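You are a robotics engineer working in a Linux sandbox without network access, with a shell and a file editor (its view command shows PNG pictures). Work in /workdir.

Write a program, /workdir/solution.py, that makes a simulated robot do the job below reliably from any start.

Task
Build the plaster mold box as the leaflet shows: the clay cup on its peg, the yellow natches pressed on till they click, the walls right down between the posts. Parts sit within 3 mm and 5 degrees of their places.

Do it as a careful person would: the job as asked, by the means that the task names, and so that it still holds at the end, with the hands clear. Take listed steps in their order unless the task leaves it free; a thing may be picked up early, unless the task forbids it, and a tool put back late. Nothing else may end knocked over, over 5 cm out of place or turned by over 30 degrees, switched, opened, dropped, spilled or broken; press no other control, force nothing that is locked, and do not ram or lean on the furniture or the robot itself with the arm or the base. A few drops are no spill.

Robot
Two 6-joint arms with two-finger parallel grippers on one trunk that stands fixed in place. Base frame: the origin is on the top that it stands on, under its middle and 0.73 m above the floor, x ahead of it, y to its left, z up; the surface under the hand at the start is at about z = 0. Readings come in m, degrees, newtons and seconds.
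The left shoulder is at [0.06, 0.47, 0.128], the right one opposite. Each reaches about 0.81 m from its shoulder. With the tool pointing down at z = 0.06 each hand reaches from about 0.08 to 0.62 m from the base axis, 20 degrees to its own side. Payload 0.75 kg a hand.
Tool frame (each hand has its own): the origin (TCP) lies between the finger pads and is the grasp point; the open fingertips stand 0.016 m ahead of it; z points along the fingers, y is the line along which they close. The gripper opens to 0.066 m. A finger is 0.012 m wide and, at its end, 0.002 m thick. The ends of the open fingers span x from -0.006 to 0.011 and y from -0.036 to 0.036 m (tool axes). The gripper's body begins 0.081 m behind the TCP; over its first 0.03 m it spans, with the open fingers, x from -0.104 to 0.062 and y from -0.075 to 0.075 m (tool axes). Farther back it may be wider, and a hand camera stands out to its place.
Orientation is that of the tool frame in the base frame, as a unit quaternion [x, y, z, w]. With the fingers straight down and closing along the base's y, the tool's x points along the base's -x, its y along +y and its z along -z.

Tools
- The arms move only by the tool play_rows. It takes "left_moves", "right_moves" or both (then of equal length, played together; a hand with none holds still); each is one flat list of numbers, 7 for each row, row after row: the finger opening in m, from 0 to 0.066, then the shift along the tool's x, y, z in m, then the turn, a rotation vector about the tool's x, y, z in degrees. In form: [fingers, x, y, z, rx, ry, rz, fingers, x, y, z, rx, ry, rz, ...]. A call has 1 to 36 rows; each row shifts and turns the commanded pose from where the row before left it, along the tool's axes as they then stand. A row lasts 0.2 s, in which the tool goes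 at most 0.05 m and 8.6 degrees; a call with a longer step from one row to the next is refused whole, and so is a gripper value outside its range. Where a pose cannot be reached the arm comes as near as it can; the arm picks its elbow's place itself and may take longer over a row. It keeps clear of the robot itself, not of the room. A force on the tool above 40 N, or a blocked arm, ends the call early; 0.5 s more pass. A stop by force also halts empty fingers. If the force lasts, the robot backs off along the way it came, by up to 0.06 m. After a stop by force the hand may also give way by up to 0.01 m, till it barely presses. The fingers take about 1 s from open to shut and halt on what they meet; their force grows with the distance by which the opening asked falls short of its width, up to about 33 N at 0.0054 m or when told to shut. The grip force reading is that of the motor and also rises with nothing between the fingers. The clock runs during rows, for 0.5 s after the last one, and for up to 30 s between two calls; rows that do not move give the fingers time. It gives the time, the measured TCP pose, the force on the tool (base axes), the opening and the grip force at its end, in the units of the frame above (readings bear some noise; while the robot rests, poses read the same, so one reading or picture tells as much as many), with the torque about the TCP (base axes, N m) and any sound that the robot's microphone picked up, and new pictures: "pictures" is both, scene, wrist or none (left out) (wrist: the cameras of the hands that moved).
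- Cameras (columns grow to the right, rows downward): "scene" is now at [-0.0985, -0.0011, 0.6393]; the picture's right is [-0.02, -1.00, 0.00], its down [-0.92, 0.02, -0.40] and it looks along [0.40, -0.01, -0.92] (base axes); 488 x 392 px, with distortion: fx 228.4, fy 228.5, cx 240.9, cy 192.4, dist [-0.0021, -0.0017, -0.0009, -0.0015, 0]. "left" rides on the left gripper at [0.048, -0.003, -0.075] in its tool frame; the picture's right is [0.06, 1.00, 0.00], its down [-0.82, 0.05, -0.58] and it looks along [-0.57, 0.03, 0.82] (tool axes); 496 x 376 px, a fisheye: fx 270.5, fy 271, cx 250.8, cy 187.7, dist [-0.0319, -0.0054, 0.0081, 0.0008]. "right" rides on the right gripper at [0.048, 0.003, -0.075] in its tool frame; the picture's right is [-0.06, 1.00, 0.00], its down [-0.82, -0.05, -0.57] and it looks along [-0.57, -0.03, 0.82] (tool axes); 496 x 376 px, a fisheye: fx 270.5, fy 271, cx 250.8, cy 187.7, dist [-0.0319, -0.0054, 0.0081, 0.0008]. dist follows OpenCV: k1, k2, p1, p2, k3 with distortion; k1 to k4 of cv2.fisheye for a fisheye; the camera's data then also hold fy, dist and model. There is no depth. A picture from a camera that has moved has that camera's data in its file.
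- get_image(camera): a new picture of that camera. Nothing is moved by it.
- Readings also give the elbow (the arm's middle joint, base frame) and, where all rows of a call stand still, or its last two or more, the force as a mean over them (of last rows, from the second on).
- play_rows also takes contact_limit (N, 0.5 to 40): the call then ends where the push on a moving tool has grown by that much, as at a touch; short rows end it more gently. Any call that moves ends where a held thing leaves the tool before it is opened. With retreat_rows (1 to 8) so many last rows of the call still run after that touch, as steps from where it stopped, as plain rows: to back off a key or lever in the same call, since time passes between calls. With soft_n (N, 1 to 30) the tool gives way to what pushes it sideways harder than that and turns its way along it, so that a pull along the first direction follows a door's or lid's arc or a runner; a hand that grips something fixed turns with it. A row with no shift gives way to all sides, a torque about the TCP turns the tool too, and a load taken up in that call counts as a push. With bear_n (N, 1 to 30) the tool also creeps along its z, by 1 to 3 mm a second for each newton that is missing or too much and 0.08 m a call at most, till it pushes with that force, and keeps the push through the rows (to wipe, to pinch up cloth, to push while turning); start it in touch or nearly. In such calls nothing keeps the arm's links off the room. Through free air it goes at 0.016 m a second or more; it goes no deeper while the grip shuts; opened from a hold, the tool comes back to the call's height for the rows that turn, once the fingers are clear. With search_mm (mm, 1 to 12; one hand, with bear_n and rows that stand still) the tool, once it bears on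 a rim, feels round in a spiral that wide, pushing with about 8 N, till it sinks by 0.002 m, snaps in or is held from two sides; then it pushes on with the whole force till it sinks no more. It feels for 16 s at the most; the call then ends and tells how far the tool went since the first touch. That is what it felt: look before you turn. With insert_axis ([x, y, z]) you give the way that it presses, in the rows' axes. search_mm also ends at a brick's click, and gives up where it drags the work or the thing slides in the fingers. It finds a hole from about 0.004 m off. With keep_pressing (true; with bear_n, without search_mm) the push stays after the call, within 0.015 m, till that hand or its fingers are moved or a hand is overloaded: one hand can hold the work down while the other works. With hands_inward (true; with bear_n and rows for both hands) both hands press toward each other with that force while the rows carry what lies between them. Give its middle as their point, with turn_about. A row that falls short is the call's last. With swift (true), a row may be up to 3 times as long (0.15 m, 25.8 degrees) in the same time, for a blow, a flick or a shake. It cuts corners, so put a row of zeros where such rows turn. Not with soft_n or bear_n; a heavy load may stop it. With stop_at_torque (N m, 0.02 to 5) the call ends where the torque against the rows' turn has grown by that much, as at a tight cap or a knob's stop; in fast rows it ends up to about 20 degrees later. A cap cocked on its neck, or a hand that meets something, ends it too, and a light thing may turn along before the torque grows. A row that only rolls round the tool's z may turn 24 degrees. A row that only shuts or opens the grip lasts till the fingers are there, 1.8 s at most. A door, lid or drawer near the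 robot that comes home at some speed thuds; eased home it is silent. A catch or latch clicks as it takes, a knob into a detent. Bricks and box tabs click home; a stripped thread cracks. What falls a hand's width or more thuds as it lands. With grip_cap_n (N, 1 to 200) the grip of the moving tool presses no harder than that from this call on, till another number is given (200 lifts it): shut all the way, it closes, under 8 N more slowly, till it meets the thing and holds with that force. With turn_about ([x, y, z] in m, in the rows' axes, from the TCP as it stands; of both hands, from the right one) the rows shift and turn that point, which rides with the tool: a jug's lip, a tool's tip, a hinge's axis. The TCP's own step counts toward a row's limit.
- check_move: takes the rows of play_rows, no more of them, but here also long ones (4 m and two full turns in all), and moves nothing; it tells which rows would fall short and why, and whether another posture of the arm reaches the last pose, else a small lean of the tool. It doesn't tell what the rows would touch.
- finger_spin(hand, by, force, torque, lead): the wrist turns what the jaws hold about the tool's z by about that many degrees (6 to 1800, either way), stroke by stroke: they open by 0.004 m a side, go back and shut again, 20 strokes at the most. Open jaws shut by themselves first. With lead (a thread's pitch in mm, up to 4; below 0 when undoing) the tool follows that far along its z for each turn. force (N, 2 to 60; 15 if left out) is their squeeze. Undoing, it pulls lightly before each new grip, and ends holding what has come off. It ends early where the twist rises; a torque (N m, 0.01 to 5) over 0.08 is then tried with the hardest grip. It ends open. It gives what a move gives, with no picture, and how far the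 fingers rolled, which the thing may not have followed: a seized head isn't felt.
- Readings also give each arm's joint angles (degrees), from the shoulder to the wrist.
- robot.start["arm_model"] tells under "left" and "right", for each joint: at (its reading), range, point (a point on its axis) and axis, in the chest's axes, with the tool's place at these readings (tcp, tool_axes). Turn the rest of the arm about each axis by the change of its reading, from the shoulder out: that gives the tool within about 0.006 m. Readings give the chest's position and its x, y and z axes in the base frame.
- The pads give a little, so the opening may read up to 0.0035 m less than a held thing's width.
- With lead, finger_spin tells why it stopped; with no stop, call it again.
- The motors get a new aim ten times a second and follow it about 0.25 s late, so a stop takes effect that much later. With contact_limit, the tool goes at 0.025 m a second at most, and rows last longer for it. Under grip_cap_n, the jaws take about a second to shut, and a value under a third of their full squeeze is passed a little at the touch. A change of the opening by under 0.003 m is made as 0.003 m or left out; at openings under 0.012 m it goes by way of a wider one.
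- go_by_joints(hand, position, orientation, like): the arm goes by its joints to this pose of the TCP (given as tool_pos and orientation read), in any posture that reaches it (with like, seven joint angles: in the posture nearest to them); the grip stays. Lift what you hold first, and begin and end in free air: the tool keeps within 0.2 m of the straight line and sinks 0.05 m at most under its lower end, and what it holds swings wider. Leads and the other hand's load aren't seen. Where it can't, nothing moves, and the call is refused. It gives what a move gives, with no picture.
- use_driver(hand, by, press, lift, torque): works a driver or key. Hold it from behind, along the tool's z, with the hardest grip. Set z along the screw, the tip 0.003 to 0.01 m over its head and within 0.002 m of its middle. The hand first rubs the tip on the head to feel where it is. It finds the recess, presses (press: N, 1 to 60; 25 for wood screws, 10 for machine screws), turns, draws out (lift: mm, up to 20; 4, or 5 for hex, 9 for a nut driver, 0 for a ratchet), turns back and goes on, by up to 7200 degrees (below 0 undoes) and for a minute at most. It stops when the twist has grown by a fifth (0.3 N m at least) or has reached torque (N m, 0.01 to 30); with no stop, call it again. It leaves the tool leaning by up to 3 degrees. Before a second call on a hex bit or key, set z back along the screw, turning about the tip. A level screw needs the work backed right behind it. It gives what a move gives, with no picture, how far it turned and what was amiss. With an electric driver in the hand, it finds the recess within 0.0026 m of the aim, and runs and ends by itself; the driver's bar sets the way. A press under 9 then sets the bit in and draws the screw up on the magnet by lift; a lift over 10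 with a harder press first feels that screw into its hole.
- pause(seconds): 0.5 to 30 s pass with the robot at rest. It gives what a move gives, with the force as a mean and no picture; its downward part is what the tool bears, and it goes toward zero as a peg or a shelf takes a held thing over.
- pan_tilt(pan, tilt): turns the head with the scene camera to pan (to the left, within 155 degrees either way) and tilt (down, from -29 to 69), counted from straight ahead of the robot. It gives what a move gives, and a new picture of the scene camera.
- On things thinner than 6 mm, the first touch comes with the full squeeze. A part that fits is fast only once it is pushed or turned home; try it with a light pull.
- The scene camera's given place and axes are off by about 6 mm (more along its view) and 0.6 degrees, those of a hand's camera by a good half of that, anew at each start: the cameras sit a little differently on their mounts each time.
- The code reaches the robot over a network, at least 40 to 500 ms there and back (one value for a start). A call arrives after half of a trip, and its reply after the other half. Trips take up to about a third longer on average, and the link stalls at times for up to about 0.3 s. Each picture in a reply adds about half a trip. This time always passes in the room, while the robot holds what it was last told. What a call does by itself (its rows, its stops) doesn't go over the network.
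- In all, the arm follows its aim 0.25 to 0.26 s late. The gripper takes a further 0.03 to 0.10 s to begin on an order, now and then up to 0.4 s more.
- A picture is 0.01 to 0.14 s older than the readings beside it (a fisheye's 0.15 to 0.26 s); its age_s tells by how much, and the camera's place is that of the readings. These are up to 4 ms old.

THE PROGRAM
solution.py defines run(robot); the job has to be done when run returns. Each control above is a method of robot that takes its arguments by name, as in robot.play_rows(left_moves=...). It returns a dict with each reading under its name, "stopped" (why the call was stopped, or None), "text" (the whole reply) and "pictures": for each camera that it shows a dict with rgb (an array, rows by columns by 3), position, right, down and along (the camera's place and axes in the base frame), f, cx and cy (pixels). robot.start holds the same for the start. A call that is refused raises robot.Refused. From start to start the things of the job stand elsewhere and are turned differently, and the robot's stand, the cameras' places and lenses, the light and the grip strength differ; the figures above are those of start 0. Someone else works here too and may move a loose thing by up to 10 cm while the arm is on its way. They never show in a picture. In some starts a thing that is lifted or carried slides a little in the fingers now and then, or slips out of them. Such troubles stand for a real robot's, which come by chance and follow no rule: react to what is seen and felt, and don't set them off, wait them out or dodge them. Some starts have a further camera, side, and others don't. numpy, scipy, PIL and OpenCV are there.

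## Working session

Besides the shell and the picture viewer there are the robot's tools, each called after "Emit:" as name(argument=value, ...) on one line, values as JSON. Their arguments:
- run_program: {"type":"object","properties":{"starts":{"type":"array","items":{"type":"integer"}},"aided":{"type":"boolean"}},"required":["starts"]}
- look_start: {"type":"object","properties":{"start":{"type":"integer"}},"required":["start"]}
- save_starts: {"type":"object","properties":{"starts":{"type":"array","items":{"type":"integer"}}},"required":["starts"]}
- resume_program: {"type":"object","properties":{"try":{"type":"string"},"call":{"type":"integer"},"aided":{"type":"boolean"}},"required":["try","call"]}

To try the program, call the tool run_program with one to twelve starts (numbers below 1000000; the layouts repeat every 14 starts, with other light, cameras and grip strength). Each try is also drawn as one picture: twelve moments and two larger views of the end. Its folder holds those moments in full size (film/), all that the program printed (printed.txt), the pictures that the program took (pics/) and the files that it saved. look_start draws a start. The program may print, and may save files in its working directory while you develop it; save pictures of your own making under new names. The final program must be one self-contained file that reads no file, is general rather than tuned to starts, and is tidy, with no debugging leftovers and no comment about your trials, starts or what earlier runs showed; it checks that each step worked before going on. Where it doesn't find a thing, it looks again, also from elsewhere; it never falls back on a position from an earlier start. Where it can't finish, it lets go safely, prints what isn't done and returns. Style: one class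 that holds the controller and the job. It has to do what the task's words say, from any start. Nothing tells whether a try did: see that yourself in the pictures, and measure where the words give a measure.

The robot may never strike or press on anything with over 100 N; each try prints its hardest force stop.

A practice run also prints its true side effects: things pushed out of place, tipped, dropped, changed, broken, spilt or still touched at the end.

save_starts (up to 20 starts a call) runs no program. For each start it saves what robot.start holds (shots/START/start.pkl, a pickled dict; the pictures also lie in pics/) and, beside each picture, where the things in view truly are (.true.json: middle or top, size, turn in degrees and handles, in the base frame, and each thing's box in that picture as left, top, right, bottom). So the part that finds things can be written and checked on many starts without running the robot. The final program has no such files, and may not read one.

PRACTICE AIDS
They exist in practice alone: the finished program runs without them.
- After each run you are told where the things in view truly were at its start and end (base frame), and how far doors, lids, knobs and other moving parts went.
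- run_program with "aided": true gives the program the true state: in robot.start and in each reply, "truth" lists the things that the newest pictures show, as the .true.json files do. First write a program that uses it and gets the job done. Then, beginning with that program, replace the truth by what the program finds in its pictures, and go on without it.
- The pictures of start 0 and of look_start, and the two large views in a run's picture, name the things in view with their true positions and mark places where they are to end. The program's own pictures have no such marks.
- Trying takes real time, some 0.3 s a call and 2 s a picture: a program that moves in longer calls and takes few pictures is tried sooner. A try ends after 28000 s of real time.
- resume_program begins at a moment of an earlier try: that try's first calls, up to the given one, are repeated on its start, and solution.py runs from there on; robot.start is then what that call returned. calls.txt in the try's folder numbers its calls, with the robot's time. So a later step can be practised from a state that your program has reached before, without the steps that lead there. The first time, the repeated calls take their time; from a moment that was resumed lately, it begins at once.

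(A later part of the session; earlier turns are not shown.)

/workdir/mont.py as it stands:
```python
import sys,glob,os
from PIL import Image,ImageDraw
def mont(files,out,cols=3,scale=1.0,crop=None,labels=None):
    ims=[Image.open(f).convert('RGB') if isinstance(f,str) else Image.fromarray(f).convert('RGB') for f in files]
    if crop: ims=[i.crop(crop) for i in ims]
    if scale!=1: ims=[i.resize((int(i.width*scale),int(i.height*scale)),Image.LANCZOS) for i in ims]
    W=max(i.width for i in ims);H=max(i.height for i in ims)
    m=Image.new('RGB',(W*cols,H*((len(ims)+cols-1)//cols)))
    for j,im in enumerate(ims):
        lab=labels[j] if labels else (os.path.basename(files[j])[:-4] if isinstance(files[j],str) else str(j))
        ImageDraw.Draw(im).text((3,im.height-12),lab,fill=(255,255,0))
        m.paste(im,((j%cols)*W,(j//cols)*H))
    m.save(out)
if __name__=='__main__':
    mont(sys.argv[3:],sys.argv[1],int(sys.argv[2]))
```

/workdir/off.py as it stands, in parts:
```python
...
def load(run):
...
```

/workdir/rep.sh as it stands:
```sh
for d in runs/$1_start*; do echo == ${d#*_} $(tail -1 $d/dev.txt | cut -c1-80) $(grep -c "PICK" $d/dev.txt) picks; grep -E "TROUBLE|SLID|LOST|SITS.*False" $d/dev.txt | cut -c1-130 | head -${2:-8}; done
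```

View /workdir/v/a.png

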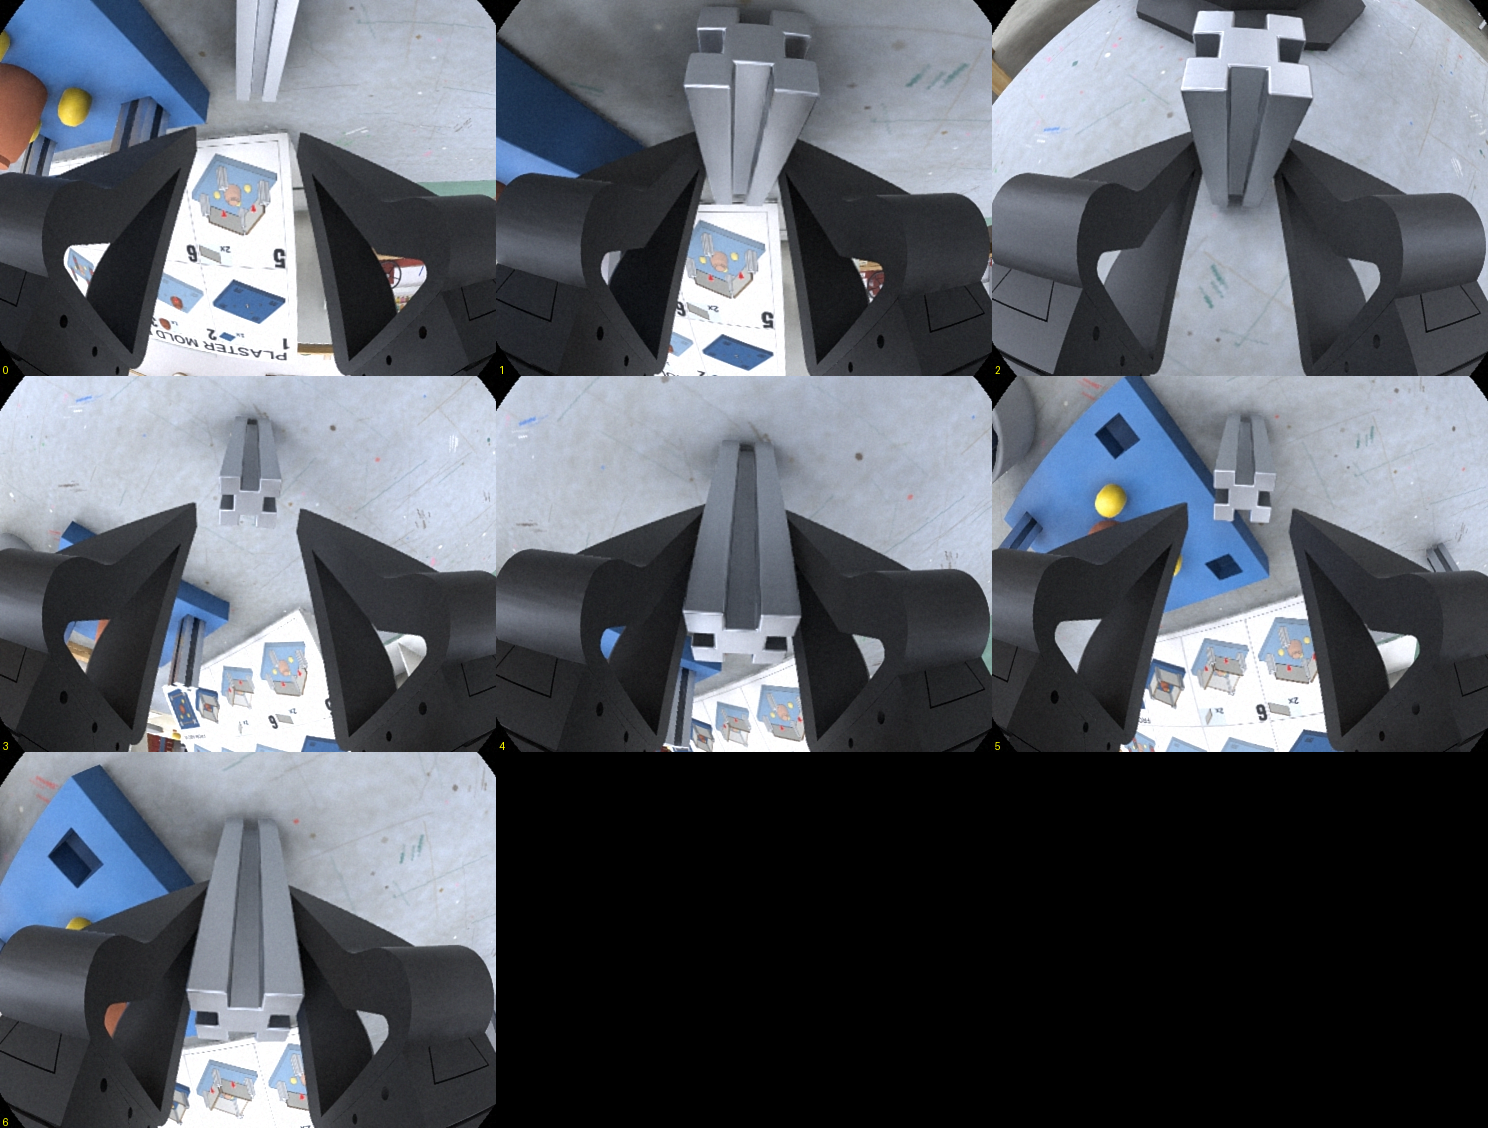

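Emit:
run_program(starts=[42,43,44,45,46,47,48,49,50,51,52,53], aided=true)

```text
start 42: the program ran to its end; ended at 800 s after 325 calls; force stops 0; side effects: none; picture: runs/022_start42/film.png
truly, at the start (base frame, m): clay cup model middle [0.124, 0.169, 0.027], turned -74.0 degrees; corner post middle [0.254, 0.139, 0.049], turned -51.0 degrees; corner post middle [0.203, 0.127, 0.049], turned -87.0 degrees; corner post middle [0.243, 0.249, 0.049], turned -60.0 degrees; corner post middle [0.204, 0.299, 0.049], turned -111.0 degrees; cottle wall middle [0.148, -0.192, 0.05], turned 0.0 degrees; cottle wall middle [0.148, -0.238, 0.05], turned 0.0 degrees; cottle wall middle [0.148, -0.284, 0.05], turned 0.0 degrees; cottle wall middle [0.148, -0.33, 0.05], turned 0.0 degrees; yellow natch middle [0.047, 0.253, 0.01], turned 85.0 degrees; yellow natch middle [0.148, 0.236, 0.01], turned 90.0 degrees; yellow natch middle [0.08, 0.313, 0.01], turned 88.0 degrees; totem leaflet middle [0.275, -0.751, 0.133], turned 0.0 degrees; wall rack middle [0.148, -0.261, 0.012], turned -90.0 degrees; glaze jar middle [0.645, -0.72, 0.053], turned 14.0 degrees; mold box leaflet middle [0.396, -0.089, 0.133], turned -88.0 degrees
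truly, at the end (base frame, m): clay cup model middle [0.174, -0.017, 0.055], turned -73.0 degrees; corner post middle [0.104, 0.053, 0.059], turned -90.0 degrees; corner post middle [0.244, 0.053, 0.059], turned 180.0 degrees; corner post middle [0.104, -0.087, 0.059], turned -90.0 degrees; corner post middle [0.244, -0.087, 0.059], turned 180.0 degrees; cottle wall middle [0.173, 0.053, 0.066], turned 180.0 degrees; cottle wall middle [0.104, -0.016, 0.066], turned 90.0 degrees; cottle wall middle [0.243, -0.017, 0.066], turned 90.0 degrees; cottle wall middle [0.173, -0.088, 0.066], turned -180.0 degrees; yellow natch middle [0.21, -0.053, 0.038], turned 119.0 degrees; yellow natch middle [0.138, 0.019, 0.038], turned -30.0 degrees; yellow natch middle [0.21, 0.019, 0.038], turned -158.0 degrees; wall rack middle [0.148, -0.261, 0.012], turned -90.0 degrees; mold box leaflet middle [0.396, -0.089, 0.133], turned -88.0 degrees; mold board middle [0.174, -0.017, 0.02], turned -90.0 degrees; totem leaflet middle [0.275, -0.751, 0.133], turned 0.0 degrees
The mold box is built.

start 43: the program ran to its end; ended at 849 s after 367 calls; force stops 0; side effects: none; picture: runs/022_start43/film.png
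truly, at the start (base frame, m): clay cup model middle [0.022, 0.157, 0.027], turned -123.0 degrees; corner post middle [0.166, 0.21, 0.049], turned -115.0 degrees; corner post middle [0.246, 0.132, 0.049], turned -102.0 degrees; corner post middle [0.17, 0.257, 0.049], turned -79.0 degrees; corner post middle [0.317, 0.283, 0.049], turned -105.0 degrees; cottle wall middle [0.146, -0.193, 0.05], turned 2.0 degrees; cottle wall middle [0.148, -0.239, 0.05], turned 2.0 degrees; cottle wall middle [0.149, -0.285, 0.05], turned 2.0 degrees; cottle wall middle [0.151, -0.331, 0.05], turned 2.0 degrees; yellow natch middle [0.137, 0.147, 0.01], turned 116.0 degrees; yellow natch middle [0.16, 0.34, 0.01], turned 102.0 degrees; yellow natch middle [-0.003, 0.361, 0.01], turned 96.0 degrees; mold box leaflet middle [0.41, -0.146, 0.133], turned -97.0 degrees; mold board middle [0.174, -0.017, 0.02], turned -90.0 degrees; wall rack middle [0.148, -0.262, 0.012], turned -88.0 degrees; kit box leaflet middle [0.648, 0.033, 0.133], turned 90.0 degrees
truly, at the end (base frame, m): clay cup model middle [0.174, -0.017, 0.055], turned -78.0 degrees; corner post middle [0.244, 0.054, 0.059], turned -90.0 degrees; corner post middle [0.104, -0.087, 0.059], turned -90.0 degrees; corner post middle [0.244, -0.087, 0.059], turned -90.0 degrees; corner post middle [0.104, 0.053, 0.059], turned -90.0 degrees; cottle wall middle [0.173, 0.054, 0.066], turned 180.0 degrees; cottle wall middle [0.103, -0.017, 0.066], turned 90.0 degrees; cottle wall middle [0.243, -0.016, 0.066], turned 90.0 degrees; cottle wall middle [0.173, -0.087, 0.066], turned -180.0 degrees; yellow natch middle [0.21, 0.019, 0.038], turned -121.0 degrees; yellow natch middle [0.21, -0.053, 0.038], turned 94.0 degrees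; yellow natch middle [0.138, 0.019, 0.038], turned 11.0 degrees; wall rack middle [0.148, -0.262, 0.012], turned -88.0 degrees; mold box leaflet middle [0.41, -0.146, 0.133], turned -97.0 degrees; mold board middle [0.174, -0.017, 0.02], turned -90.0 degrees; totem leaflet middle [0.275, -0.751, 0.133], turned 0.0 degrees
The mold box is built.

start 44: the program ran to its end; ended at 955 s after 367 calls; force stops 0; side effects: none; picture: runs/022_start44/film.png
truly, at the start (base frame, m): clay cup model middle [0.056, 0.183, 0.027], turned -79.0 degrees; corner post middle [0.219, 0.119, 0.049], turned -69.0 degrees; corner post middle [0.265, 0.149, 0.049], turned -76.0 degrees; corner post middle [0.268, 0.269, 0.049], turned -88.0 degrees; corner post middle [0.21, 0.362, 0.049], turned -97.0 degrees; cottle wall middle [0.194, -0.18, 0.05], turned 1.0 degrees; cottle wall middle [0.195, -0.226, 0.05], turned 1.0 degrees; cottle wall middle [0.195, -0.272, 0.05], turned 1.0 degrees; cottle wall middle [0.196, -0.318, 0.05], turned 1.0 degrees; yellow natch middle [0.205, 0.218, 0.01], turned 111.0 degrees; yellow natch middle [0.019, 0.339, 0.01], turned 124.0 degrees; yellow natch middle [0.133, 0.258, 0.01], turned 105.0 degrees; totem leaflet middle [0.275, -0.751, 0.133], turned 0.0 degrees; wall rack middle [0.195, -0.249, 0.012], turned -89.0 degrees; glaze jar middle [0.645, -0.72, 0.053], turned 14.0 degrees; mold box leaflet middle [0.408, -0.083, 0.133], turned -91.0 degrees
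truly, at the end (base frame, m): clay cup model middle [0.173, -0.016, 0.055], turned -63.0 degrees; corner post middle [0.104, -0.087, 0.059], turned 180.0 degrees; corner post middle [0.244, 0.053, 0.059], turned 0.0 degrees; corner post middle [0.104, 0.053, 0.059], turned 180.0 degrees; corner post middle [0.244, -0.087, 0.059], turned -180.0 degrees; cottle wall middle [0.173, -0.088, 0.066], turned 0.0 degrees; cottle wall middle [0.104, -0.016, 0.066], turned 90.0 degrees; cottle wall middle [0.243, -0.017, 0.066], turned 90.0 degrees; cottle wall middle [0.173, 0.054, 0.066], turned 180.0 degrees; yellow natch middle [0.21, 0.019, 0.038], turned -120.0 degrees; yellow natch middle [0.138, 0.019, 0.038], turned 17.0 degrees; yellow natch middle [0.21, -0.053, 0.038], turned 151.0 degrees; wall rack middle [0.195, -0.249, 0.012], turned -89.0 degrees; mold box leaflet middle [0.408, -0.083, 0.133], turned -91.0 degrees; mold board middle [0.174, -0.017, 0.02], turned -90.0 degrees; totem leaflet middle [0.275, -0.751, 0.133], turned 0.0 degrees
Another attempt at the left wall: the far wall does not sit right.
The mold box is built.

start 45: the program ran to its end; ended at 817 s after 325 calls; force stops 0; side effects: none; picture: runs/022_start45/film.png
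truly, at the start (base frame, m): clay cup model middle [0.006, 0.148, 0.027], turned -65.0 degrees; corner post middle [0.254, 0.15, 0.049], turned -59.0 degrees; corner post middle [0.201, 0.142, 0.049], turned -55.0 degrees; corner post middle [0.247, 0.33, 0.049], turned -91.0 degrees; corner post middle [0.33, 0.337, 0.049], turned -84.0 degrees; cottle wall middle [0.089, -0.189, 0.05], turned 10.0 degrees; cottle wall middle [0.097, -0.235, 0.05], turned 10.0 degrees; cottle wall middle [0.105, -0.28, 0.05], turned 10.0 degrees; cottle wall middle [0.113, -0.325, 0.05], turned 10.0 degrees; yellow natch middle [0.027, 0.213, 0.01], turned 81.0 degrees; yellow natch middle [0.044, 0.298, 0.01], turned 59.0 degrees; yellow natch middle [0.195, 0.426, 0.01], turned 103.0 degrees; totem leaflet middle [0.275, -0.751, 0.133], turned 0.0 degrees; glaze jar middle [0.645, -0.72, 0.053], turned 14.0 degrees; wall rack middle [0.101, -0.257, 0.012], turned -80.0 degrees
truly, at the end (base frame, m): clay cup model middle [0.174, -0.018, 0.055], turned -2.0 degrees; corner post middle [0.244, 0.053, 0.059], turned -90.0 degrees; corner post middle [0.104, -0.087, 0.059], turned -180.0 degrees; corner post middle [0.244, -0.087, 0.059], turned -180.0 degrees; corner post middle [0.104, 0.053, 0.059], turned 180.0 degrees; cottle wall middle [0.174, 0.053, 0.066], turned -180.0 degrees; cottle wall middle [0.104, -0.017, 0.066], turned 90.0 degrees; cottle wall middle [0.244, -0.017, 0.066], turned 90.0 degrees; cottle wall middle [0.173, -0.088, 0.066], turned -180.0 degrees; yellow natch middle [0.21, -0.053, 0.038], turned 149.0 degrees; yellow natch middle [0.21, 0.019, 0.038], turned -166.0 degrees; yellow natch middle [0.138, 0.019, 0.038], turned -92.0 degrees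; wall rack middle [0.101, -0.257, 0.012], turned -80.0 degrees; mold board middle [0.174, -0.017, 0.02], turned -90.0 degrees; mold box leaflet middle [0.417, 0.012, 0.133], turned -94.0 degrees; totem leaflet middle [0.275, -0.751, 0.133], turned 0.0 degrees
The mold box is built.

start 46: the program ran to its end; ended at 971 s after 352 calls; force stops 0; side effects: none; picture: runs/022_start46/film.png
truly, at the start (base frame, m): clay cup model middle [0.055, 0.137, 0.027], turned -109.0 degrees; corner post middle [0.179, 0.212, 0.049], turned -65.0 degrees; corner post middle [0.205, 0.152, 0.049], turned -81.0 degrees; corner post middle [0.116, 0.306, 0.049], turned -104.0 degrees; corner post middle [0.246, 0.282, 0.049], turned -65.0 degrees; cottle wall middle [0.187, -0.224, 0.05], turned 31.0 degrees; cottle wall middle [0.211, -0.263, 0.05], turned 31.0 degrees; cottle wall middle [0.234, -0.303, 0.05], turned 31.0 degrees; cottle wall middle [0.258, -0.342, 0.05], turned 31.0 degrees; yellow natch middle [0.031, 0.297, 0.01], turned 59.0 degrees; yellow natch middle [0.024, 0.218, 0.01], turned 62.0 degrees; yellow natch middle [-0.022, 0.32, 0.01], turned 73.0 degrees; wall rack middle [0.222, -0.283, 0.012], turned -59.0 degrees; totem leaflet middle [0.275, -0.751, 0.133], turned 0.0 degrees; glaze jar middle [0.645, -0.72, 0.053], turned 14.0 degrees; mold box leaflet middle [0.441, -0.067, 0.133], turned -90.0 degrees
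truly, at the end (base frame, m): clay cup model middle [0.174, -0.018, 0.055], turned -109.0 degrees; corner post middle [0.244, -0.087, 0.059], turned -91.0 degrees; corner post middle [0.104, -0.087, 0.059], turned -90.0 degrees; corner post middle [0.104, 0.053, 0.059], turned -90.0 degrees; corner post middle [0.244, 0.053, 0.059], turned -90.0 degrees; cottle wall middle [0.174, 0.053, 0.066], turned 179.0 degrees; cottle wall middle [0.104, -0.016, 0.066], turned 90.0 degrees; cottle wall middle [0.244, -0.016, 0.066], turned 90.0 degrees; cottle wall middle [0.173, -0.087, 0.066], turned 0.0 degrees; yellow natch middle [0.138, 0.019, 0.038], turned -45.0 degrees; yellow natch middle [0.21, 0.019, 0.038], turned -150.0 degrees; yellow natch middle [0.21, -0.053, 0.038], turned 150.0 degrees; wall rack middle [0.222, -0.283, 0.012], turned -59.0 degrees; mold box leaflet middle [0.441, -0.067, 0.133], turned -90.0 degrees; mold board middle [0.174, -0.017, 0.02], turned -90.0 degrees; totem leaflet middle [0.275, -0.751, 0.133], turned 0.0 degrees
The mold box is built.

start 47: the program ran to its end; ended at 248 s after 78 calls; force stops 0; side effects: mold natch0 is still touched; picture: runs/022_start47/film.png
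truly, at the start (base frame, m): clay cup model middle [0.042, 0.198, 0.027], turned -104.0 degrees; corner post middle [0.133, 0.134, 0.049], turned -120.0 degrees; corner post middle [0.184, 0.188, 0.049], turned -102.0 degrees; corner post middle [0.292, 0.205, 0.049], turned -52.0 degrees; corner post middle [0.35, 0.37, 0.049], turned -70.0 degrees; cottle wall middle [0.083, -0.185, 0.05], turned -15.0 degrees; cottle wall middle [0.071, -0.23, 0.05], turned -15.0 degrees; cottle wall middle [0.059, -0.274, 0.05], turned -15.0 degrees; cottle wall middle [0.047, -0.319, 0.05], turned -15.0 degrees; yellow natch middle [0.012, 0.261, 0.01], turned 65.0 degrees; yellow natch middle [-0.014, 0.334, 0.01], turned 107.0 degrees; yellow natch middle [0.202, 0.367, 0.01], turned 62.0 degrees; totem leaflet middle [0.275, -0.751, 0.133], turned 0.0 degrees; glaze jar middle [0.645, -0.72, 0.053], turned 14.0 degrees; mold box leaflet middle [0.397, -0.05, 0.133], turned -91.0 degrees; wall rack middle [0.065, -0.252, 0.012], turned -105.0 degrees
truly, at the end (base frame, m): clay cup model middle [0.174, -0.016, 0.055], turned -69.0 degrees; corner post middle [0.133, 0.134, 0.049], turned -120.0 degrees; corner post middle [0.184, 0.188, 0.049], turned -102.0 degrees; corner post middle [0.292, 0.205, 0.049], turned -52.0 degrees; corner post middle [0.35, 0.37, 0.049], turned -70.0 degrees; cottle wall middle [0.083, -0.185, 0.05], turned -15.0 degrees; cottle wall middle [0.071, -0.23, 0.05], turned -15.0 degrees; cottle wall middle [0.059, -0.274, 0.05], turned -15.0 degrees; cottle wall middle [0.047, -0.319, 0.05], turned -15.0 degrees; yellow natch middle [0.211, -0.054, 0.142], turned 119.0 degrees; yellow natch middle [-0.014, 0.334, 0.01], turned 107.0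 degrees; yellow natch middle [0.202, 0.367, 0.01], turned 62.0 degrees; mold board middle [0.174, -0.017, 0.02], turned -90.0 degrees; mold box leaflet middle [0.397, -0.05, 0.133], turned -91.0 degrees; wall rack middle [0.065, -0.252, 0.012], turned -105.0 degrees; totem leaflet middle [0.275, -0.751, 0.133], turned 0.0 degrees
Another attempt at the natch 1: the natch does not go on.
Giving up: the left hand cannot get clear.
The left hand is not clear: the left hand cannot get clear.
Not done: natch 1, natch 2, natch 3, far right post, near right post, far left post, near left post, left wall, far wall, near wall, right wall.

start 48: the program ran to its end; ended at 823 s after 341 calls; force stops 0; side effects: none; picture: runs/022_start48/film.png
truly, at the start (base frame, m): clay cup model middle [0.07, 0.225, 0.027], turned -112.0 degrees; corner post middle [0.154, 0.172, 0.049], turned -122.0 degrees; corner post middle [0.229, 0.257, 0.049], turned -124.0 degrees; corner post middle [0.209, 0.393, 0.049], turned -107.0 degrees; corner post middle [0.36, 0.312, 0.049], turned -85.0 degrees; cottle wall middle [0.155, -0.22, 0.05], turned 16.0 degrees; cottle wall middle [0.168, -0.265, 0.05], turned 16.0 degrees; cottle wall middle [0.181, -0.309, 0.05], turned 16.0 degrees; cottle wall middle [0.194, -0.353, 0.05], turned 16.0 degrees; yellow natch middle [0.172, 0.342, 0.01], turned 122.0 degrees; totem leaflet middle [0.275, -0.701, 0.133], turned 0.0 degrees; wall rack middle [0.175, -0.287, 0.012], turned -74.0 degrees; glaze jar middle [0.645, -0.67, 0.053], turned 14.0 degrees; glaze jar middle [0.76, -0.655, 0.053], turned 0.0 degrees
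truly, at the end (base frame, m): clay cup model middle [0.174, 0.034, 0.055], turned -97.0 degrees; corner post middle [0.244, 0.103, 0.059], turned 180.0 degrees; corner post middle [0.244, -0.037, 0.059], turned -180.0 degrees; corner post middle [0.104, -0.037, 0.059], turned -90.0 degrees; corner post middle [0.104, 0.103, 0.059], turned 90.0 degrees; cottle wall middle [0.174, 0.103, 0.066], turned -180.0 degrees; cottle wall middle [0.244, 0.034, 0.066], turned 90.0 degrees; cottle wall middle [0.174, -0.037, 0.066], turned 0.0 degrees; cottle wall middle [0.104, 0.033, 0.066], turned 90.0 degrees; yellow natch middle [0.21, -0.003, 0.038], turned 166.0 degrees; yellow natch middle [0.138, 0.069, 0.038], turned 2.0 degrees; yellow natch middle [0.21, 0.069, 0.038], turned 92.0 degrees; wall rack middle [0.174, -0.286, 0.012], turned -74.0 degrees; totem leaflet middle [0.275, -0.701, 0.133], turned 0.0 degrees; mold board middle [0.174, 0.033, 0.02], turned -90.0 degrees; mold box leaflet middle [0.439, -0.033, 0.133], turned -90.0 degrees
The mold box is built.

start 49: the program ran to its end; ended at 1015 s after 406 calls; force stops 0; side effects: none; picture: runs/022_start49/film.png
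truly, at the start (base frame, m): clay cup model middle [0.013, 0.114, 0.027], turned -115.0 degrees; corner post middle [0.19, 0.125, 0.049], turned -66.0 degrees; corner post middle [0.278, 0.267, 0.049], turned -124.0 degrees; corner post middle [0.124, 0.307, 0.049], turned -105.0 degrees; corner post middle [0.332, 0.306, 0.049], turned -51.0 degrees; cottle wall middle [0.182, -0.2, 0.05], turned -11.0 degrees; cottle wall middle [0.173, -0.245, 0.05], turned -11.0 degrees; cottle wall middle [0.164, -0.29, 0.05], turned -11.0 degrees; cottle wall middle [0.155, -0.335, 0.05], turned -11.0 degrees; yellow natch middle [0.126, 0.152, 0.01], turned 99.0 degrees; yellow natch middle [0.076, 0.337, 0.01], turned 123.0 degrees; yellow natch middle [0.029, 0.273, 0.01], turned 126.0 degrees; totem leaflet middle [0.275, -0.751, 0.133], turned 0.0 degrees; wall rack middle [0.168, -0.267, 0.012], turned -101.0 degrees; glaze jar middle [0.645, -0.72, 0.053], turned 14.0 degrees; mold box leaflet middle [0.431, -0.106, 0.133], turned -90.0 degrees
truly, at the end (base frame, m): clay cup model middle [0.174, -0.017, 0.055], turned 50.0 degrees; corner post middle [0.244, -0.087, 0.059], turned -90.0 degrees; corner post middle [0.104, 0.053, 0.059], turned 180.0 degrees; corner post middle [0.104, -0.087, 0.059], turned -89.0 degrees; corner post middle [0.244, 0.053, 0.059], turned 0.0 degrees; cottle wall middle [0.174, 0.052, 0.066], turned 180.0 degrees; cottle wall middle [0.104, -0.016, 0.066], turned 90.0 degrees; cottle wall middle [0.243, -0.016, 0.066], turned 90.0 degrees; cottle wall middle [0.173, -0.087, 0.066], turned 180.0 degrees; yellow natch middle [0.138, 0.019, 0.038], turned 64.0 degrees; yellow natch middle [0.21, -0.053, 0.038], turned -178.0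 degrees; wall rack middle [0.168, -0.267, 0.012], turned -102.0 degrees; mold box leaflet middle [0.431, -0.106, 0.133], turned -90.0 degrees; mold board middle [0.174, -0.017, 0.02], turned -90.0 degrees; totem leaflet middle [0.275, -0.751, 0.133], turned 0.0 degrees
Another attempt at the natch 3: no natch was ready to be taken.
The mold box is built.

start 50: the program ran to its end; ended at 1221 s after 466 calls; force stops 0; side effects: none; picture: runs/022_start50/film.png
truly, at the start (base frame, m): clay cup model middle [0.037, 0.226, 0.027], turned -59.0 degrees; corner post middle [0.169, 0.169, 0.049], turned -99.0 degrees; corner post middle [0.313, 0.29, 0.049], turned -100.0 degrees; corner post middle [0.236, 0.32, 0.049], turned -99.0 degrees; corner post middle [0.284, 0.406, 0.049], turned -52.0 degrees; cottle wall middle [0.206, -0.211, 0.05], turned -20.0 degrees; cottle wall middle [0.191, -0.254, 0.05], turned -20.0 degrees; cottle wall middle [0.175, -0.298, 0.05], turned -20.0 degrees; cottle wall middle [0.159, -0.341, 0.05], turned -20.0 degrees; yellow natch middle [0.169, 0.217, 0.01], turned 76.0 degrees; yellow natch middle [0.06, 0.293, 0.01], turned 93.0 degrees; yellow natch middle [0.032, 0.347, 0.01], turned 68.0 degrees; mold box leaflet middle [0.41, -0.023, 0.133], turned -94.0 degrees; mold board middle [0.174, 0.033, 0.02], turned -90.0 degrees; wall rack middle [0.183, -0.276, 0.012], turned -110.0 degrees; kit box leaflet middle [0.648, 0.083, 0.133], turned 90.0 degrees
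truly, at the end (base frame, m): clay cup model middle [0.174, 0.034, 0.055], turned -44.0 degrees; corner post middle [0.244, -0.037, 0.059], turned -91.0 degrees; corner post middle [0.104, 0.103, 0.059], turned -90.0 degrees; corner post middle [0.104, -0.037, 0.059], turned -90.0 degrees; corner post middle [0.244, 0.103, 0.059], turned -91.0 degrees; cottle wall middle [0.244, 0.034, 0.066], turned 90.0 degrees; cottle wall middle [0.174, 0.104, 0.066], turned -180.0 degrees; cottle wall middle [0.104, 0.034, 0.066], turned 90.0 degrees; cottle wall middle [0.174, -0.036, 0.066], turned 180.0 degrees; yellow natch middle [0.21, 0.069, 0.038], turned 16.0 degrees; yellow natch middle [0.21, -0.003, 0.038], turned 159.0 degrees; yellow natch middle [0.138, 0.069, 0.038], turned -59.0 degrees; wall rack middle [0.183, -0.276, 0.012], turned -110.0 degrees; totem leaflet middle [0.275, -0.701, 0.133], turned 0.0 degrees; mold board middle [0.174, 0.033, 0.02], turned -90.0 degrees; mold box leaflet middle [0.41, -0.023, 0.133], turned -94.0 degrees
Another attempt at the natch 3: the natch is no longer where it was.
Another attempt at the near right post: the post does not go into its socket.
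The mold box is built.

start 51: the program ran to its end; ended at 852 s after 336 calls; force stops 0; side effects: none; picture: runs/022_start51/film.png
truly, at the start (base frame, m): clay cup model middle [0.142, 0.244, 0.027], turned -82.0 degrees; corner post middle [0.155, 0.125, 0.049], turned -89.0 degrees; corner post middle [0.368, 0.153, 0.049], turned -108.0 degrees; corner post middle [0.244, 0.332, 0.049], turned -89.0 degrees; corner post middle [0.347, 0.253, 0.049], turned -66.0 degrees; cottle wall middle [0.239, -0.221, 0.05], turned -3.0 degrees; cottle wall middle [0.236, -0.267, 0.05], turned -3.0 degrees; cottle wall middle [0.234, -0.313, 0.05], turned -3.0 degrees; cottle wall middle [0.231, -0.359, 0.05], turned -3.0 degrees; yellow natch middle [0.015, 0.292, 0.01], turned 114.0 degrees; yellow natch middle [0.181, 0.362, 0.01], turned 83.0 degrees; yellow natch middle [0.124, 0.35, 0.01], turned 113.0 degrees; wall rack middle [0.235, -0.29, 0.012], turned -93.0 degrees; totem leaflet middle [0.275, -0.751, 0.133], turned 0.0 degrees; mold box leaflet middle [0.432, -0.146, 0.133], turned -89.0 degrees; glaze jar middle [0.645, -0.72, 0.053], turned 14.0 degrees
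truly, at the end (base frame, m): clay cup model middle [0.173, -0.017, 0.055], turned -82.0 degrees; corner post middle [0.244, -0.087, 0.059], turned -91.0 degrees; corner post middle [0.104, 0.053, 0.059], turned 179.0 degrees; corner post middle [0.104, -0.087, 0.059], turned -179.0 degrees; corner post middle [0.244, 0.053, 0.059], turned -90.0 degrees; cottle wall middle [0.174, 0.053, 0.066], turned 180.0 degrees; cottle wall middle [0.173, -0.087, 0.066], turned 0.0 degrees; cottle wall middle [0.103, -0.017, 0.066], turned 90.0 degrees; cottle wall middle [0.243, -0.017, 0.066], turned 90.0 degrees; yellow natch middle [0.21, -0.053, 0.038], turned -180.0 degrees; yellow natch middle [0.21, 0.019, 0.038], turned 179.0 degrees; yellow natch middle [0.138, 0.019, 0.038], turned -41.0 degrees; wall rack middle [0.235, -0.29, 0.012], turned -93.0 degrees; mold box leaflet middle [0.432, -0.146, 0.133], turned -89.0 degrees; mold board middle [0.174, -0.017, 0.02], turned -90.0 degrees; totem leaflet middle [0.275, -0.751, 0.133], turned 0.0 degrees
The mold box is built.

start 52: the program ran to its end; ended at 896 s after 337 calls; force stops 0; side effects: none; picture: runs/022_start52/film.png
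truly, at the start (base frame, m): clay cup model middle [0.04, 0.186, 0.027], turned -59.0 degrees; corner post middle [0.201, 0.159, 0.049], turned -84.0 degrees; corner post middle [0.314, 0.199, 0.049], turned -121.0 degrees; corner post middle [0.258, 0.309, 0.049], turned -53.0 degrees; corner post middle [0.197, 0.35, 0.049], turned -106.0 degrees; cottle wall middle [0.134, -0.216, 0.05], turned 32.0 degrees; cottle wall middle [0.158, -0.255, 0.05], turned 32.0 degrees; cottle wall middle [0.183, -0.294, 0.05], turned 32.0 degrees; cottle wall middle [0.207, -0.333, 0.05], turned 32.0 degrees; yellow natch middle [0.159, 0.209, 0.01], turned 103.0 degrees; yellow natch middle [0.089, 0.298, 0.01], turned 96.0 degrees; yellow natch middle [0.175, 0.302, 0.01], turned 91.0 degrees; totem leaflet middle [0.275, -0.751, 0.133], turned 0.0 degrees; wall rack middle [0.171, -0.274, 0.012], turned -58.0 degrees; glaze jar middle [0.645, -0.72, 0.053], turned 14.0 degrees; mold box leaflet middle [0.404, -0.1, 0.133], turned -95.0 degrees
truly, at the end (base frame, m): clay cup model middle [0.174, -0.016, 0.055], turned -44.0 degrees; corner post middle [0.244, -0.087, 0.059], turned -90.0 degrees; corner post middle [0.104, 0.053, 0.059], turned -90.0 degrees; corner post middle [0.104, -0.087, 0.059], turned -90.0 degrees; corner post middle [0.244, 0.053, 0.059], turned -180.0 degrees; cottle wall middle [0.244, -0.017, 0.066], turned 90.0 degrees; cottle wall middle [0.173, 0.053, 0.066], turned -180.0 degrees; cottle wall middle [0.173, -0.087, 0.066], turned 0.0 degrees; cottle wall middle [0.104, -0.017, 0.066], turned 90.0 degrees; yellow natch middle [0.21, 0.019, 0.038], turned -137.0 degrees; yellow natch middle [0.21, -0.053, 0.038], turned 121.0 degrees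; yellow natch middle [0.138, 0.019, 0.038], turned 1.0 degrees; wall rack middle [0.171, -0.274, 0.012], turned -58.0 degrees; mold box leaflet middle [0.404, -0.1, 0.133], turned -95.0 degrees; mold board middle [0.174, -0.017, 0.02], turned -90.0 degrees; totem leaflet middle [0.275, -0.751, 0.133], turned 0.0 degrees
The mold box is built.

start 53: the program ran to its end; ended at 805 s after 341 calls; force stops 0; side effects: none; picture: runs/022_start53/film.png
truly, at the start (base frame, m): clay cup model middle [0.036, 0.144, 0.027], turned -97.0 degrees; corner post middle [0.185, 0.131, 0.049], turned -112.0 degrees; corner post middle [0.364, 0.219, 0.049], turned -112.0 degrees; corner post middle [0.178, 0.347, 0.049], turned -102.0 degrees; corner post middle [0.287, 0.408, 0.049], turned -119.0 degrees; cottle wall middle [0.093, -0.187, 0.05], turned 21.0 degrees; cottle wall middle [0.11, -0.23, 0.05], turned 21.0 degrees; cottle wall middle [0.126, -0.273, 0.05], turned 21.0 degrees; cottle wall middle [0.143, -0.316, 0.05], turned 21.0 degrees; yellow natch middle [0.118, 0.313, 0.01], turned 64.0 degrees; yellow natch middle [0.015, 0.264, 0.01], turned 93.0 degrees; yellow natch middle [0.194, 0.254, 0.01], turned 116.0 degrees; totem leaflet middle [0.275, -0.751, 0.133], turned 0.0 degrees; glaze jar middle [0.645, -0.72, 0.053], turned 14.0 degrees; wall rack middle [0.118, -0.251, 0.012], turned -69.0 degrees; mold box leaflet middle [0.405, -0.069, 0.133], turned -95.0 degrees
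truly, at the end (base frame, m): clay cup model middle [0.174, -0.016, 0.055], turned -97.0 degrees; corner post middle [0.244, 0.053, 0.059], turned -180.0 degrees; corner post middle [0.104, 0.053, 0.059], turned 180.0 degrees; corner post middle [0.104, -0.087, 0.059], turned -180.0 degrees; corner post middle [0.244, -0.087, 0.059], turned 180.0 degrees; cottle wall middle [0.174, 0.053, 0.066], turned 180.0 degrees; cottle wall middle [0.174, -0.086, 0.066], turned 0.0 degrees; cottle wall middle [0.104, -0.016, 0.066], turned 90.0 degrees; cottle wall middle [0.244, -0.016, 0.066], turned 90.0 degrees; yellow natch middle [0.138, 0.019, 0.038], turned -57.0 degrees; yellow natch middle [0.21, 0.019, 0.038], turned -118.0 degrees; yellow natch middle [0.21, -0.053, 0.038], turned 129.0 degrees; wall rack middle [0.118, -0.251, 0.012], turned -69.0 degrees; mold box leaflet middle [0.405, -0.069, 0.133], turned -95.0 degrees; mold board middle [0.174, -0.017, 0.02], turned -90.0 degrees; totem leaflet middle [0.275, -0.751, 0.133], turned 0.0 degrees
The mold box is built.
```

```bash
cd /workdir && bash rep.sh 022 10; echo; cat runs/022_start47/dev.txt | tail -32 | cut -c1-220
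```

```text
== start42 END 799.8 [] 13 picks
== start43 END 849.4 [] 13 picks
== start44 END 954.7 [] 13 picks
79    hold SLID [ 0.  -0.  -3.3 -0.  -0.  -0. ] q 1.00 w 0.0202 at   [211, 20, 133, -120.0, 0]
168    hold SLID [-2.1 -0.1  0.2 -0.1  2.5 -0. ] q 0.98 w 0.0235 at [  0.2 -11.2  17.9  -1.    1.9  -0.2]  [93, -88, 77, -180.0, 2
255    hold SLID [-0.8 -0.  -3.  -0.   1.  -0. ] q 1.00 w 0.005 at [-0.4 -0.7 70.9 -0.   1.3  0. ]  [244, -17, 137, 90.0, 1]
260 SITS far wall False [-1.   0.3  3.5 -0.2  1.5  0.1] q 0.92 s 1.68 [244, -17, 66, 90.0, 0]
260 TROUBLE Trouble('the far wall does not sit right') []
275    hold SLID [ -0.4  -0.  -17.7   0.    0.2  -0.1] q 0.97* w 0.005 at   [244, -18, 147, 90.0, 0]
== start45 END 817.4 [] 13 picks
== start46 END 971.1 [] 13 picks
== start47 END 245.7 ['natch 1', 'natch 2', 'natch 3', 'far right post', 'near right post', 2 picks
42    hold SLID [-0.2  0.  -4.4 -0.   0.6 -0. ] q 0.97 w 0.0503 at   [41, 197, 148, -100.0, 0]
70    hold SLID [ 0.  -0.   5.7 -0.  -0.  -0. ] q 1.00 w 0.0205 at [ -2.    1.2 107.2  -0.1  -0.3   0.3]  [210, -52, 145, 120.0, 0
77 TROUBLE Trouble('the natch does not go on') []
== start48 END 822.5 [] 13 picks
== start49 END 1014.6 [] 14 picks
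127 TROUBLE Trouble('no natch was ready to be taken') []
222    hold SLID [ 3.2  0.5  0.   0.4 -2.2  0.2] q 0.92 w 0.0233 at [ 2.8  0.7  8.1 -0.1 -2.5  0.1]  [104, -86, 68, -90.0, 1]
== start50 END 1221.1 [] 15 picks
108 TROUBLE Trouble('the natch is no longer where it was') []
171    hold SLID [  1.6   0.5 -30.3   0.4  -0.    0.1] q 0.90* w 0.0234 at   [239, 321, 144, -99.0, 1]
181    hold SLID [ 5.  -0.2  0.8 -0.2 -3.6 -0. ] q 1.00 w 0.0234 at [-6.2 -0.8 17.9 -0.6 -2.5 -0.5]  [95, -37, 77, -90.0, 3]
187    hold SLID [ 5.4  0.3  0.5  0.2 -3.8  0.1] q 1.00 w 0.0234 at [-6.3 -0.8 17.9 -0.2 -2.7 -0.1]  [95, -37, 77, -90.0, 3]
210    hold SLID [ 5.1 -0.6  0.3 -0.4 -3.5  0. ] q 0.96 w 0.0234 at [-6.2 -0.8 17.6 -0.8 -2.5 -0.3]  [95, -37, 77, -90.0, 3]
211 TROUBLE Trouble('the post does not go into its socket') []
211    hold SLID [ 3.  -0.1  0.2 -0.  -1.8  0.1] q 0.84* w 0.0234 at [ -3.8  -0.6 115.8  -0.9  -4.4   0.1]  [94, -37, 175, -90.0, 
217    hold SLID [-3.  -0.1 -0.1 -0.1  1.9  0. ] q 0.87* w 0.0234 at   [235, 319, 54, -99.0, 2]
228 SITS near right post False [ 0.4 -2.8 17.4 -1.3 -0.3  0.6] q 0.17 s 2.00 [244, -37, 59, -89.0, 0]
285    hold SLID [ -0.1  -0.8 -32.   -0.5   0.1  -0.1] q 0.81* w 0.0234 at   [284, 406, 140, -52.0, 1]
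== start51 END 851.9 [] 13 picks
148    hold SLID [ -1.2  -0.1 -24.7  -0.1   0.5  -0.2] q 0.92* w 0.0235 at   [242, 332, 149, -90.0, 0]
159    hold SLID [ 7.   1.6  0.1  1.1 -4.6  0.1] q 0.99* w 0.0235 at [ 4.4  0.1  3.4  0.7 -4.   0.3]  [103, -85, 63, -179.0, 2]
275    hold SLID [-1.9  0.1 -2.8  0.2  3.4  0. ] q 1.00 w 0.0051 at   [244, -18, 162, 90.0, 3]
== start52 END 895.8 [] 13 picks
161    hold SLID [ 2.7  1.1 -0.1  1.1 -2.6  0.3] q 0.96 w 0.0236 at [ 0.8  0.6  6.3  0.7 -2.4  0.3]  [103, -85, 66, -90.0, 2]
202    hold SLID [ 0.4  0.  -3.8  0.   0.1  0. ] q 0.96* w 0.0236 at   [103, 52, 170, -90.0, 0]
299    hold SLID [-2.7  0.  -1.6  0.2  3.9 -0.1] q 0.97 w 0.0049 at   [104, -16, 159, 90.0, 4]
== start53 END 805.3 [] 13 picks

44      board [-0.1  0.3 -0.1 -0.   0.   0. ] 96/96
47    carried 3 [ 0.5  0.  -0.3  0.1  0.1  0.1]
48    hold [-0.1  0.  -0.1 -0.   0.3 -0. ] q 0.95 w 0.0503 at [ 0.4  0.  14.8  0.   0.3  0.1]  [174, -17, 70, -69.0, 1]
48      board [ 0.   0.1 -0.1  0.  -0.  -0. ] 107/108
49    hold [-0.4 -0.   0.1  0.   0.8 -0. ] q 0.95 w 0.0503 at [-0.8 -0.1 -0.2  0.1  0.8  0.1]  [174, -17, 55, -69.0, 0]
52      board [ 0.   0.2  0.   0.  -0.1  0. ] 139/141
52      board [-0.  -0.2 -0.1  0.   0.   0.1] 154/154
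52 SITS cup True [-0.1  0.7  0.5  0.  -0.  -0. ] q 1.00 s 2.00 [174, -16, 55, -69.0, 0]
54 PICK left natch [  11.  260.    0. -105.] pitch -0 h 9 t 177.3
56    recheck [-0.4  0.3  0. ] q 1.00 s 1.00
57    recheck [ 0.1 -0.   0. ] q 0.98 s 1.00
59    carried 2 [ 0.1  0.2 -0.1  0.1 -0.2  0.2]
60    hold [-0.3  0.5 -0.   0.  -0.  -0. ] q 0.92 w 0.0208 at   [12, 261, 10, 65.0, 0]
61    hold [ 0.   0.  -0.1 -0.  -0.  -0. ] q 0.88 w 0.0208 at   [12, 262, 136, 65.0, 0]
63    hold [ 0.  -0.  -0.3 -0.  -0.   0. ] q 0.98 w 0.0208 at   [210, -52, 143, 125.0, 0]
63      board [-0.1 -0.2 -0.2  0.   0.   0.1] 123/123
67    carried 4 [-0.7 -0.2 -0.3  0.   0.2 -0. ]
68    hold [-0.  -0.   0.6 -0.   0.   0. ] q 0.84 w 0.0208 at [-0.6 -0.4  7.5  0.   0.2 -0.1]  [210, -53, 46, 125.0, 0]
68      board [-0.1  0.2  0.2  0.  -0.1 -0. ] 102/121
70    hold SLID [ 0.  -0.   5.7 -0.  -0.  -0. ] q 1.00 w 0.0205 at [ -2.    1.2 107.2  -0.1  -0.3   0.3]  [210, -52, 145, 120.0, 0]
72    carried 2 [-0.2  0.4  0.3  0.2  0.1 -0.3]
73    hold [ 0.  -0.   0.8  0.  -0.   0. ] q 0.93 w 0.0205 at [-0.2  0.4  8.3  0.2  0.1 -0.3]  [210, -53, 46, 120.0, 0]
73      board [ 0.1  0.3  0.1  0.1 -0.1  0. ] 98/112
77    hold [ 0.  -0.  -0.5  0.  -0.   0. ] q 0.98 w 0.0208 at [  0.4   0.  103.5  -1.4  -2.8  -0.2]  [211, -54, 141, 119.0, 1]
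77 TROUBLE Trouble('the natch does not go on') []
77    hold [ 0. -0. -0.  0. -0. -0.] q 0.98 w 0.0208 at [  0.4  -0.  103.5  -1.4  -2.8  -0.2]  [211, -54, 141, 119.0, 1]
77    hold [ 0. -0. -0. -0. -0. -0.] q 0.98 w 0.0208 at [  0.4  -0.  103.4  -1.4  -2.8  -0.2]  [211, -54, 141, 119.0, 1]
77    hold [ 0. -0. -0. -0. -0. -0.] q 0.98 w 0.0208 at [  0.4  -0.  103.4  -1.4  -2.8  -0.2]  [211, -54, 141, 119.0, 1]
77    hold [ 0. -0. -0. -0. -0. -0.] q 0.98 w 0.0208 at [  0.5  -0.  103.4  -1.4  -2.8  -0.2]  [211, -54, 141, 119.0, 1]
77    hold [ 0. -0. -0. -0. -0. -0.] q 0.98 w 0.0208 at [  0.5  -0.  103.4  -1.4  -2.8  -0.2]  [211, -54, 141, 119.0, 1]
77    hold [ 0. -0. -0. -0. -0. -0.] q 0.98 w 0.0208 at [  0.5  -0.  103.4  -1.4  -2.8  -0.2]  [211, -54, 141, 119.0, 1]
END 245.7 ['natch 1', 'natch 2', 'natch 3', 'far right post', 'near right post', 'far left post', 'near left post', 'left wall', 'far wall', 'near wall', 'right wall']
```

```bash
cd /workdir && cat > t51.py <<'E'
from off import *
from mont import mont
L=load('022_start47')
ims=[];lab=[]
def extra(o):
    return [l for l in o['text'].split('\n') if not l.startswith(('left_', 'right_', 'chest', 'time_s', 'head pan', 'stops so far')) and 'joints allow' not in l]
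for n in range(60,78):
    nm,k,o=L[n]
    print(n,nm,o.get('time_s'),o.get('left_tool_pos'),o.get('left_contact_force'),o.get('left_width'),o.get('left_gripper_force'),[e[:150] for e in extra(o) if not e.startswith('truth')],[(t['centre'],t['tilt']) for t in o.get('truth',[]) if t['name']=='yellow natch' and t['centre'][1]<0.1])
    if o.get('pictures') and n in (68,69,70,73,74,75): ims.append(list(o['pictures'].values())[0]['rgb']); lab.append(str(n))
mont(ims,'v/a.png',3,1.0,labels=lab)
E
python3 t51.py
```

```text
60 play_rows 198.4 [0.0073, 0.2551, 0.0223] [-0.3, 0.8, -0.7] 0.0208 27.5 [] []
61 play_rows 202.7 [0.0071, 0.2568, 0.1484] [-0.7, -0.9, 1.2] 0.0208 27.5 [] []
62 check_move None None None None None ['every row is in reach'] []
63 play_rows 209.3 [0.2118, -0.0565, 0.1548] [-5.1, 14.2, -3.9] 0.0208 27.8 [] [([0.21, -0.052, 0.143], 0)]
64 play_rows 212.6 [0.2116, -0.058, 0.0672] [2.3, -6.7, 1.3] 0.0208 28.1 [] [([0.21, -0.053, 0.055], 0)]
65 play_rows 214.2 [0.2111, -0.058, 0.0558] [-1.7, 9.1, -3.5] 0.0208 27.3 [] [([0.21, -0.053, 0.044], 0)]
66 play_rows 215.8 [0.2104, -0.0588, 0.0579] [2.9, -9.9, 1.6] 0.0208 28.2 [] [([0.209, -0.054, 0.046], 0)]
67 play_rows 217.5 [0.2109, -0.0576, 0.0576] [-2.6, 7.7, -3.2] 0.0208 28.2 [] [([0.209, -0.053, 0.045], 0)]
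68 play_rows 218.7 [0.2109, -0.0578, 0.0579] [-1.0, 3.1, -2.0] 0.0208 27.8 [] [([0.21, -0.053, 0.046], 0)]
69 play_rows 222.9 [0.2111, -0.0574, 0.0446] [-2.0, 1.1, 24.8] 0.0205 28.2 [] [([0.21, -0.053, 0.038], 0)]
70 play_rows 226.9 [0.2109, -0.0553, 0.1519] [-4.3, 14.2, -5.4] 0.0205 28.0 [] [([0.21, -0.052, 0.145], 0)]
71 play_rows 230.2 [0.2105, -0.057, 0.0604] [0.8, -1.6, -0.1] 0.0205 28.4 [] [([0.209, -0.053, 0.054], 0)]
72 play_rows 231.8 [0.2116, -0.0575, 0.052] [-2.4, 8.7, -2.9] 0.0205 27.7 [] [([0.21, -0.053, 0.045], 0)]
73 play_rows 233.1 [0.2117, -0.0576, 0.0523] [-2.7, 7.2, -2.4] 0.0205 28.0 [] [([0.21, -0.053, 0.046], 0)]
74 play_rows 239.8 [0.2111, -0.0571, 0.0459] [3.7, -11.6, 6.6] 0.0208 27.9 ['the left tool went since the first touch: [-0.0014, 0.0029, -0.0049]', 'stopped in row 3 (left hand): it sank and bears again, or is held from two sides; the commanded pose is now the measured one'] [([0.21, -0.053, 0.039], 0)]
75 play_rows 243.4 [0.2116, -0.0572, 0.1479] [3.5, -10.0, 0.6] 0.0208 27.7 [] [([0.211, -0.054, 0.141], 1)]
76 go_by_joints 244.7 [0.2116, -0.0571, 0.1481] [-0.2, -3.0, -0.9] 0.0208 27.8 [] [([0.211, -0.054, 0.141], 1)]
77 play_rows 245.7 [0.2116, -0.0571, 0.1482] [0.8, -2.3, -0.4] 0.0208 28.0 [] [([0.211, -0.054, 0.141], 1)]
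```

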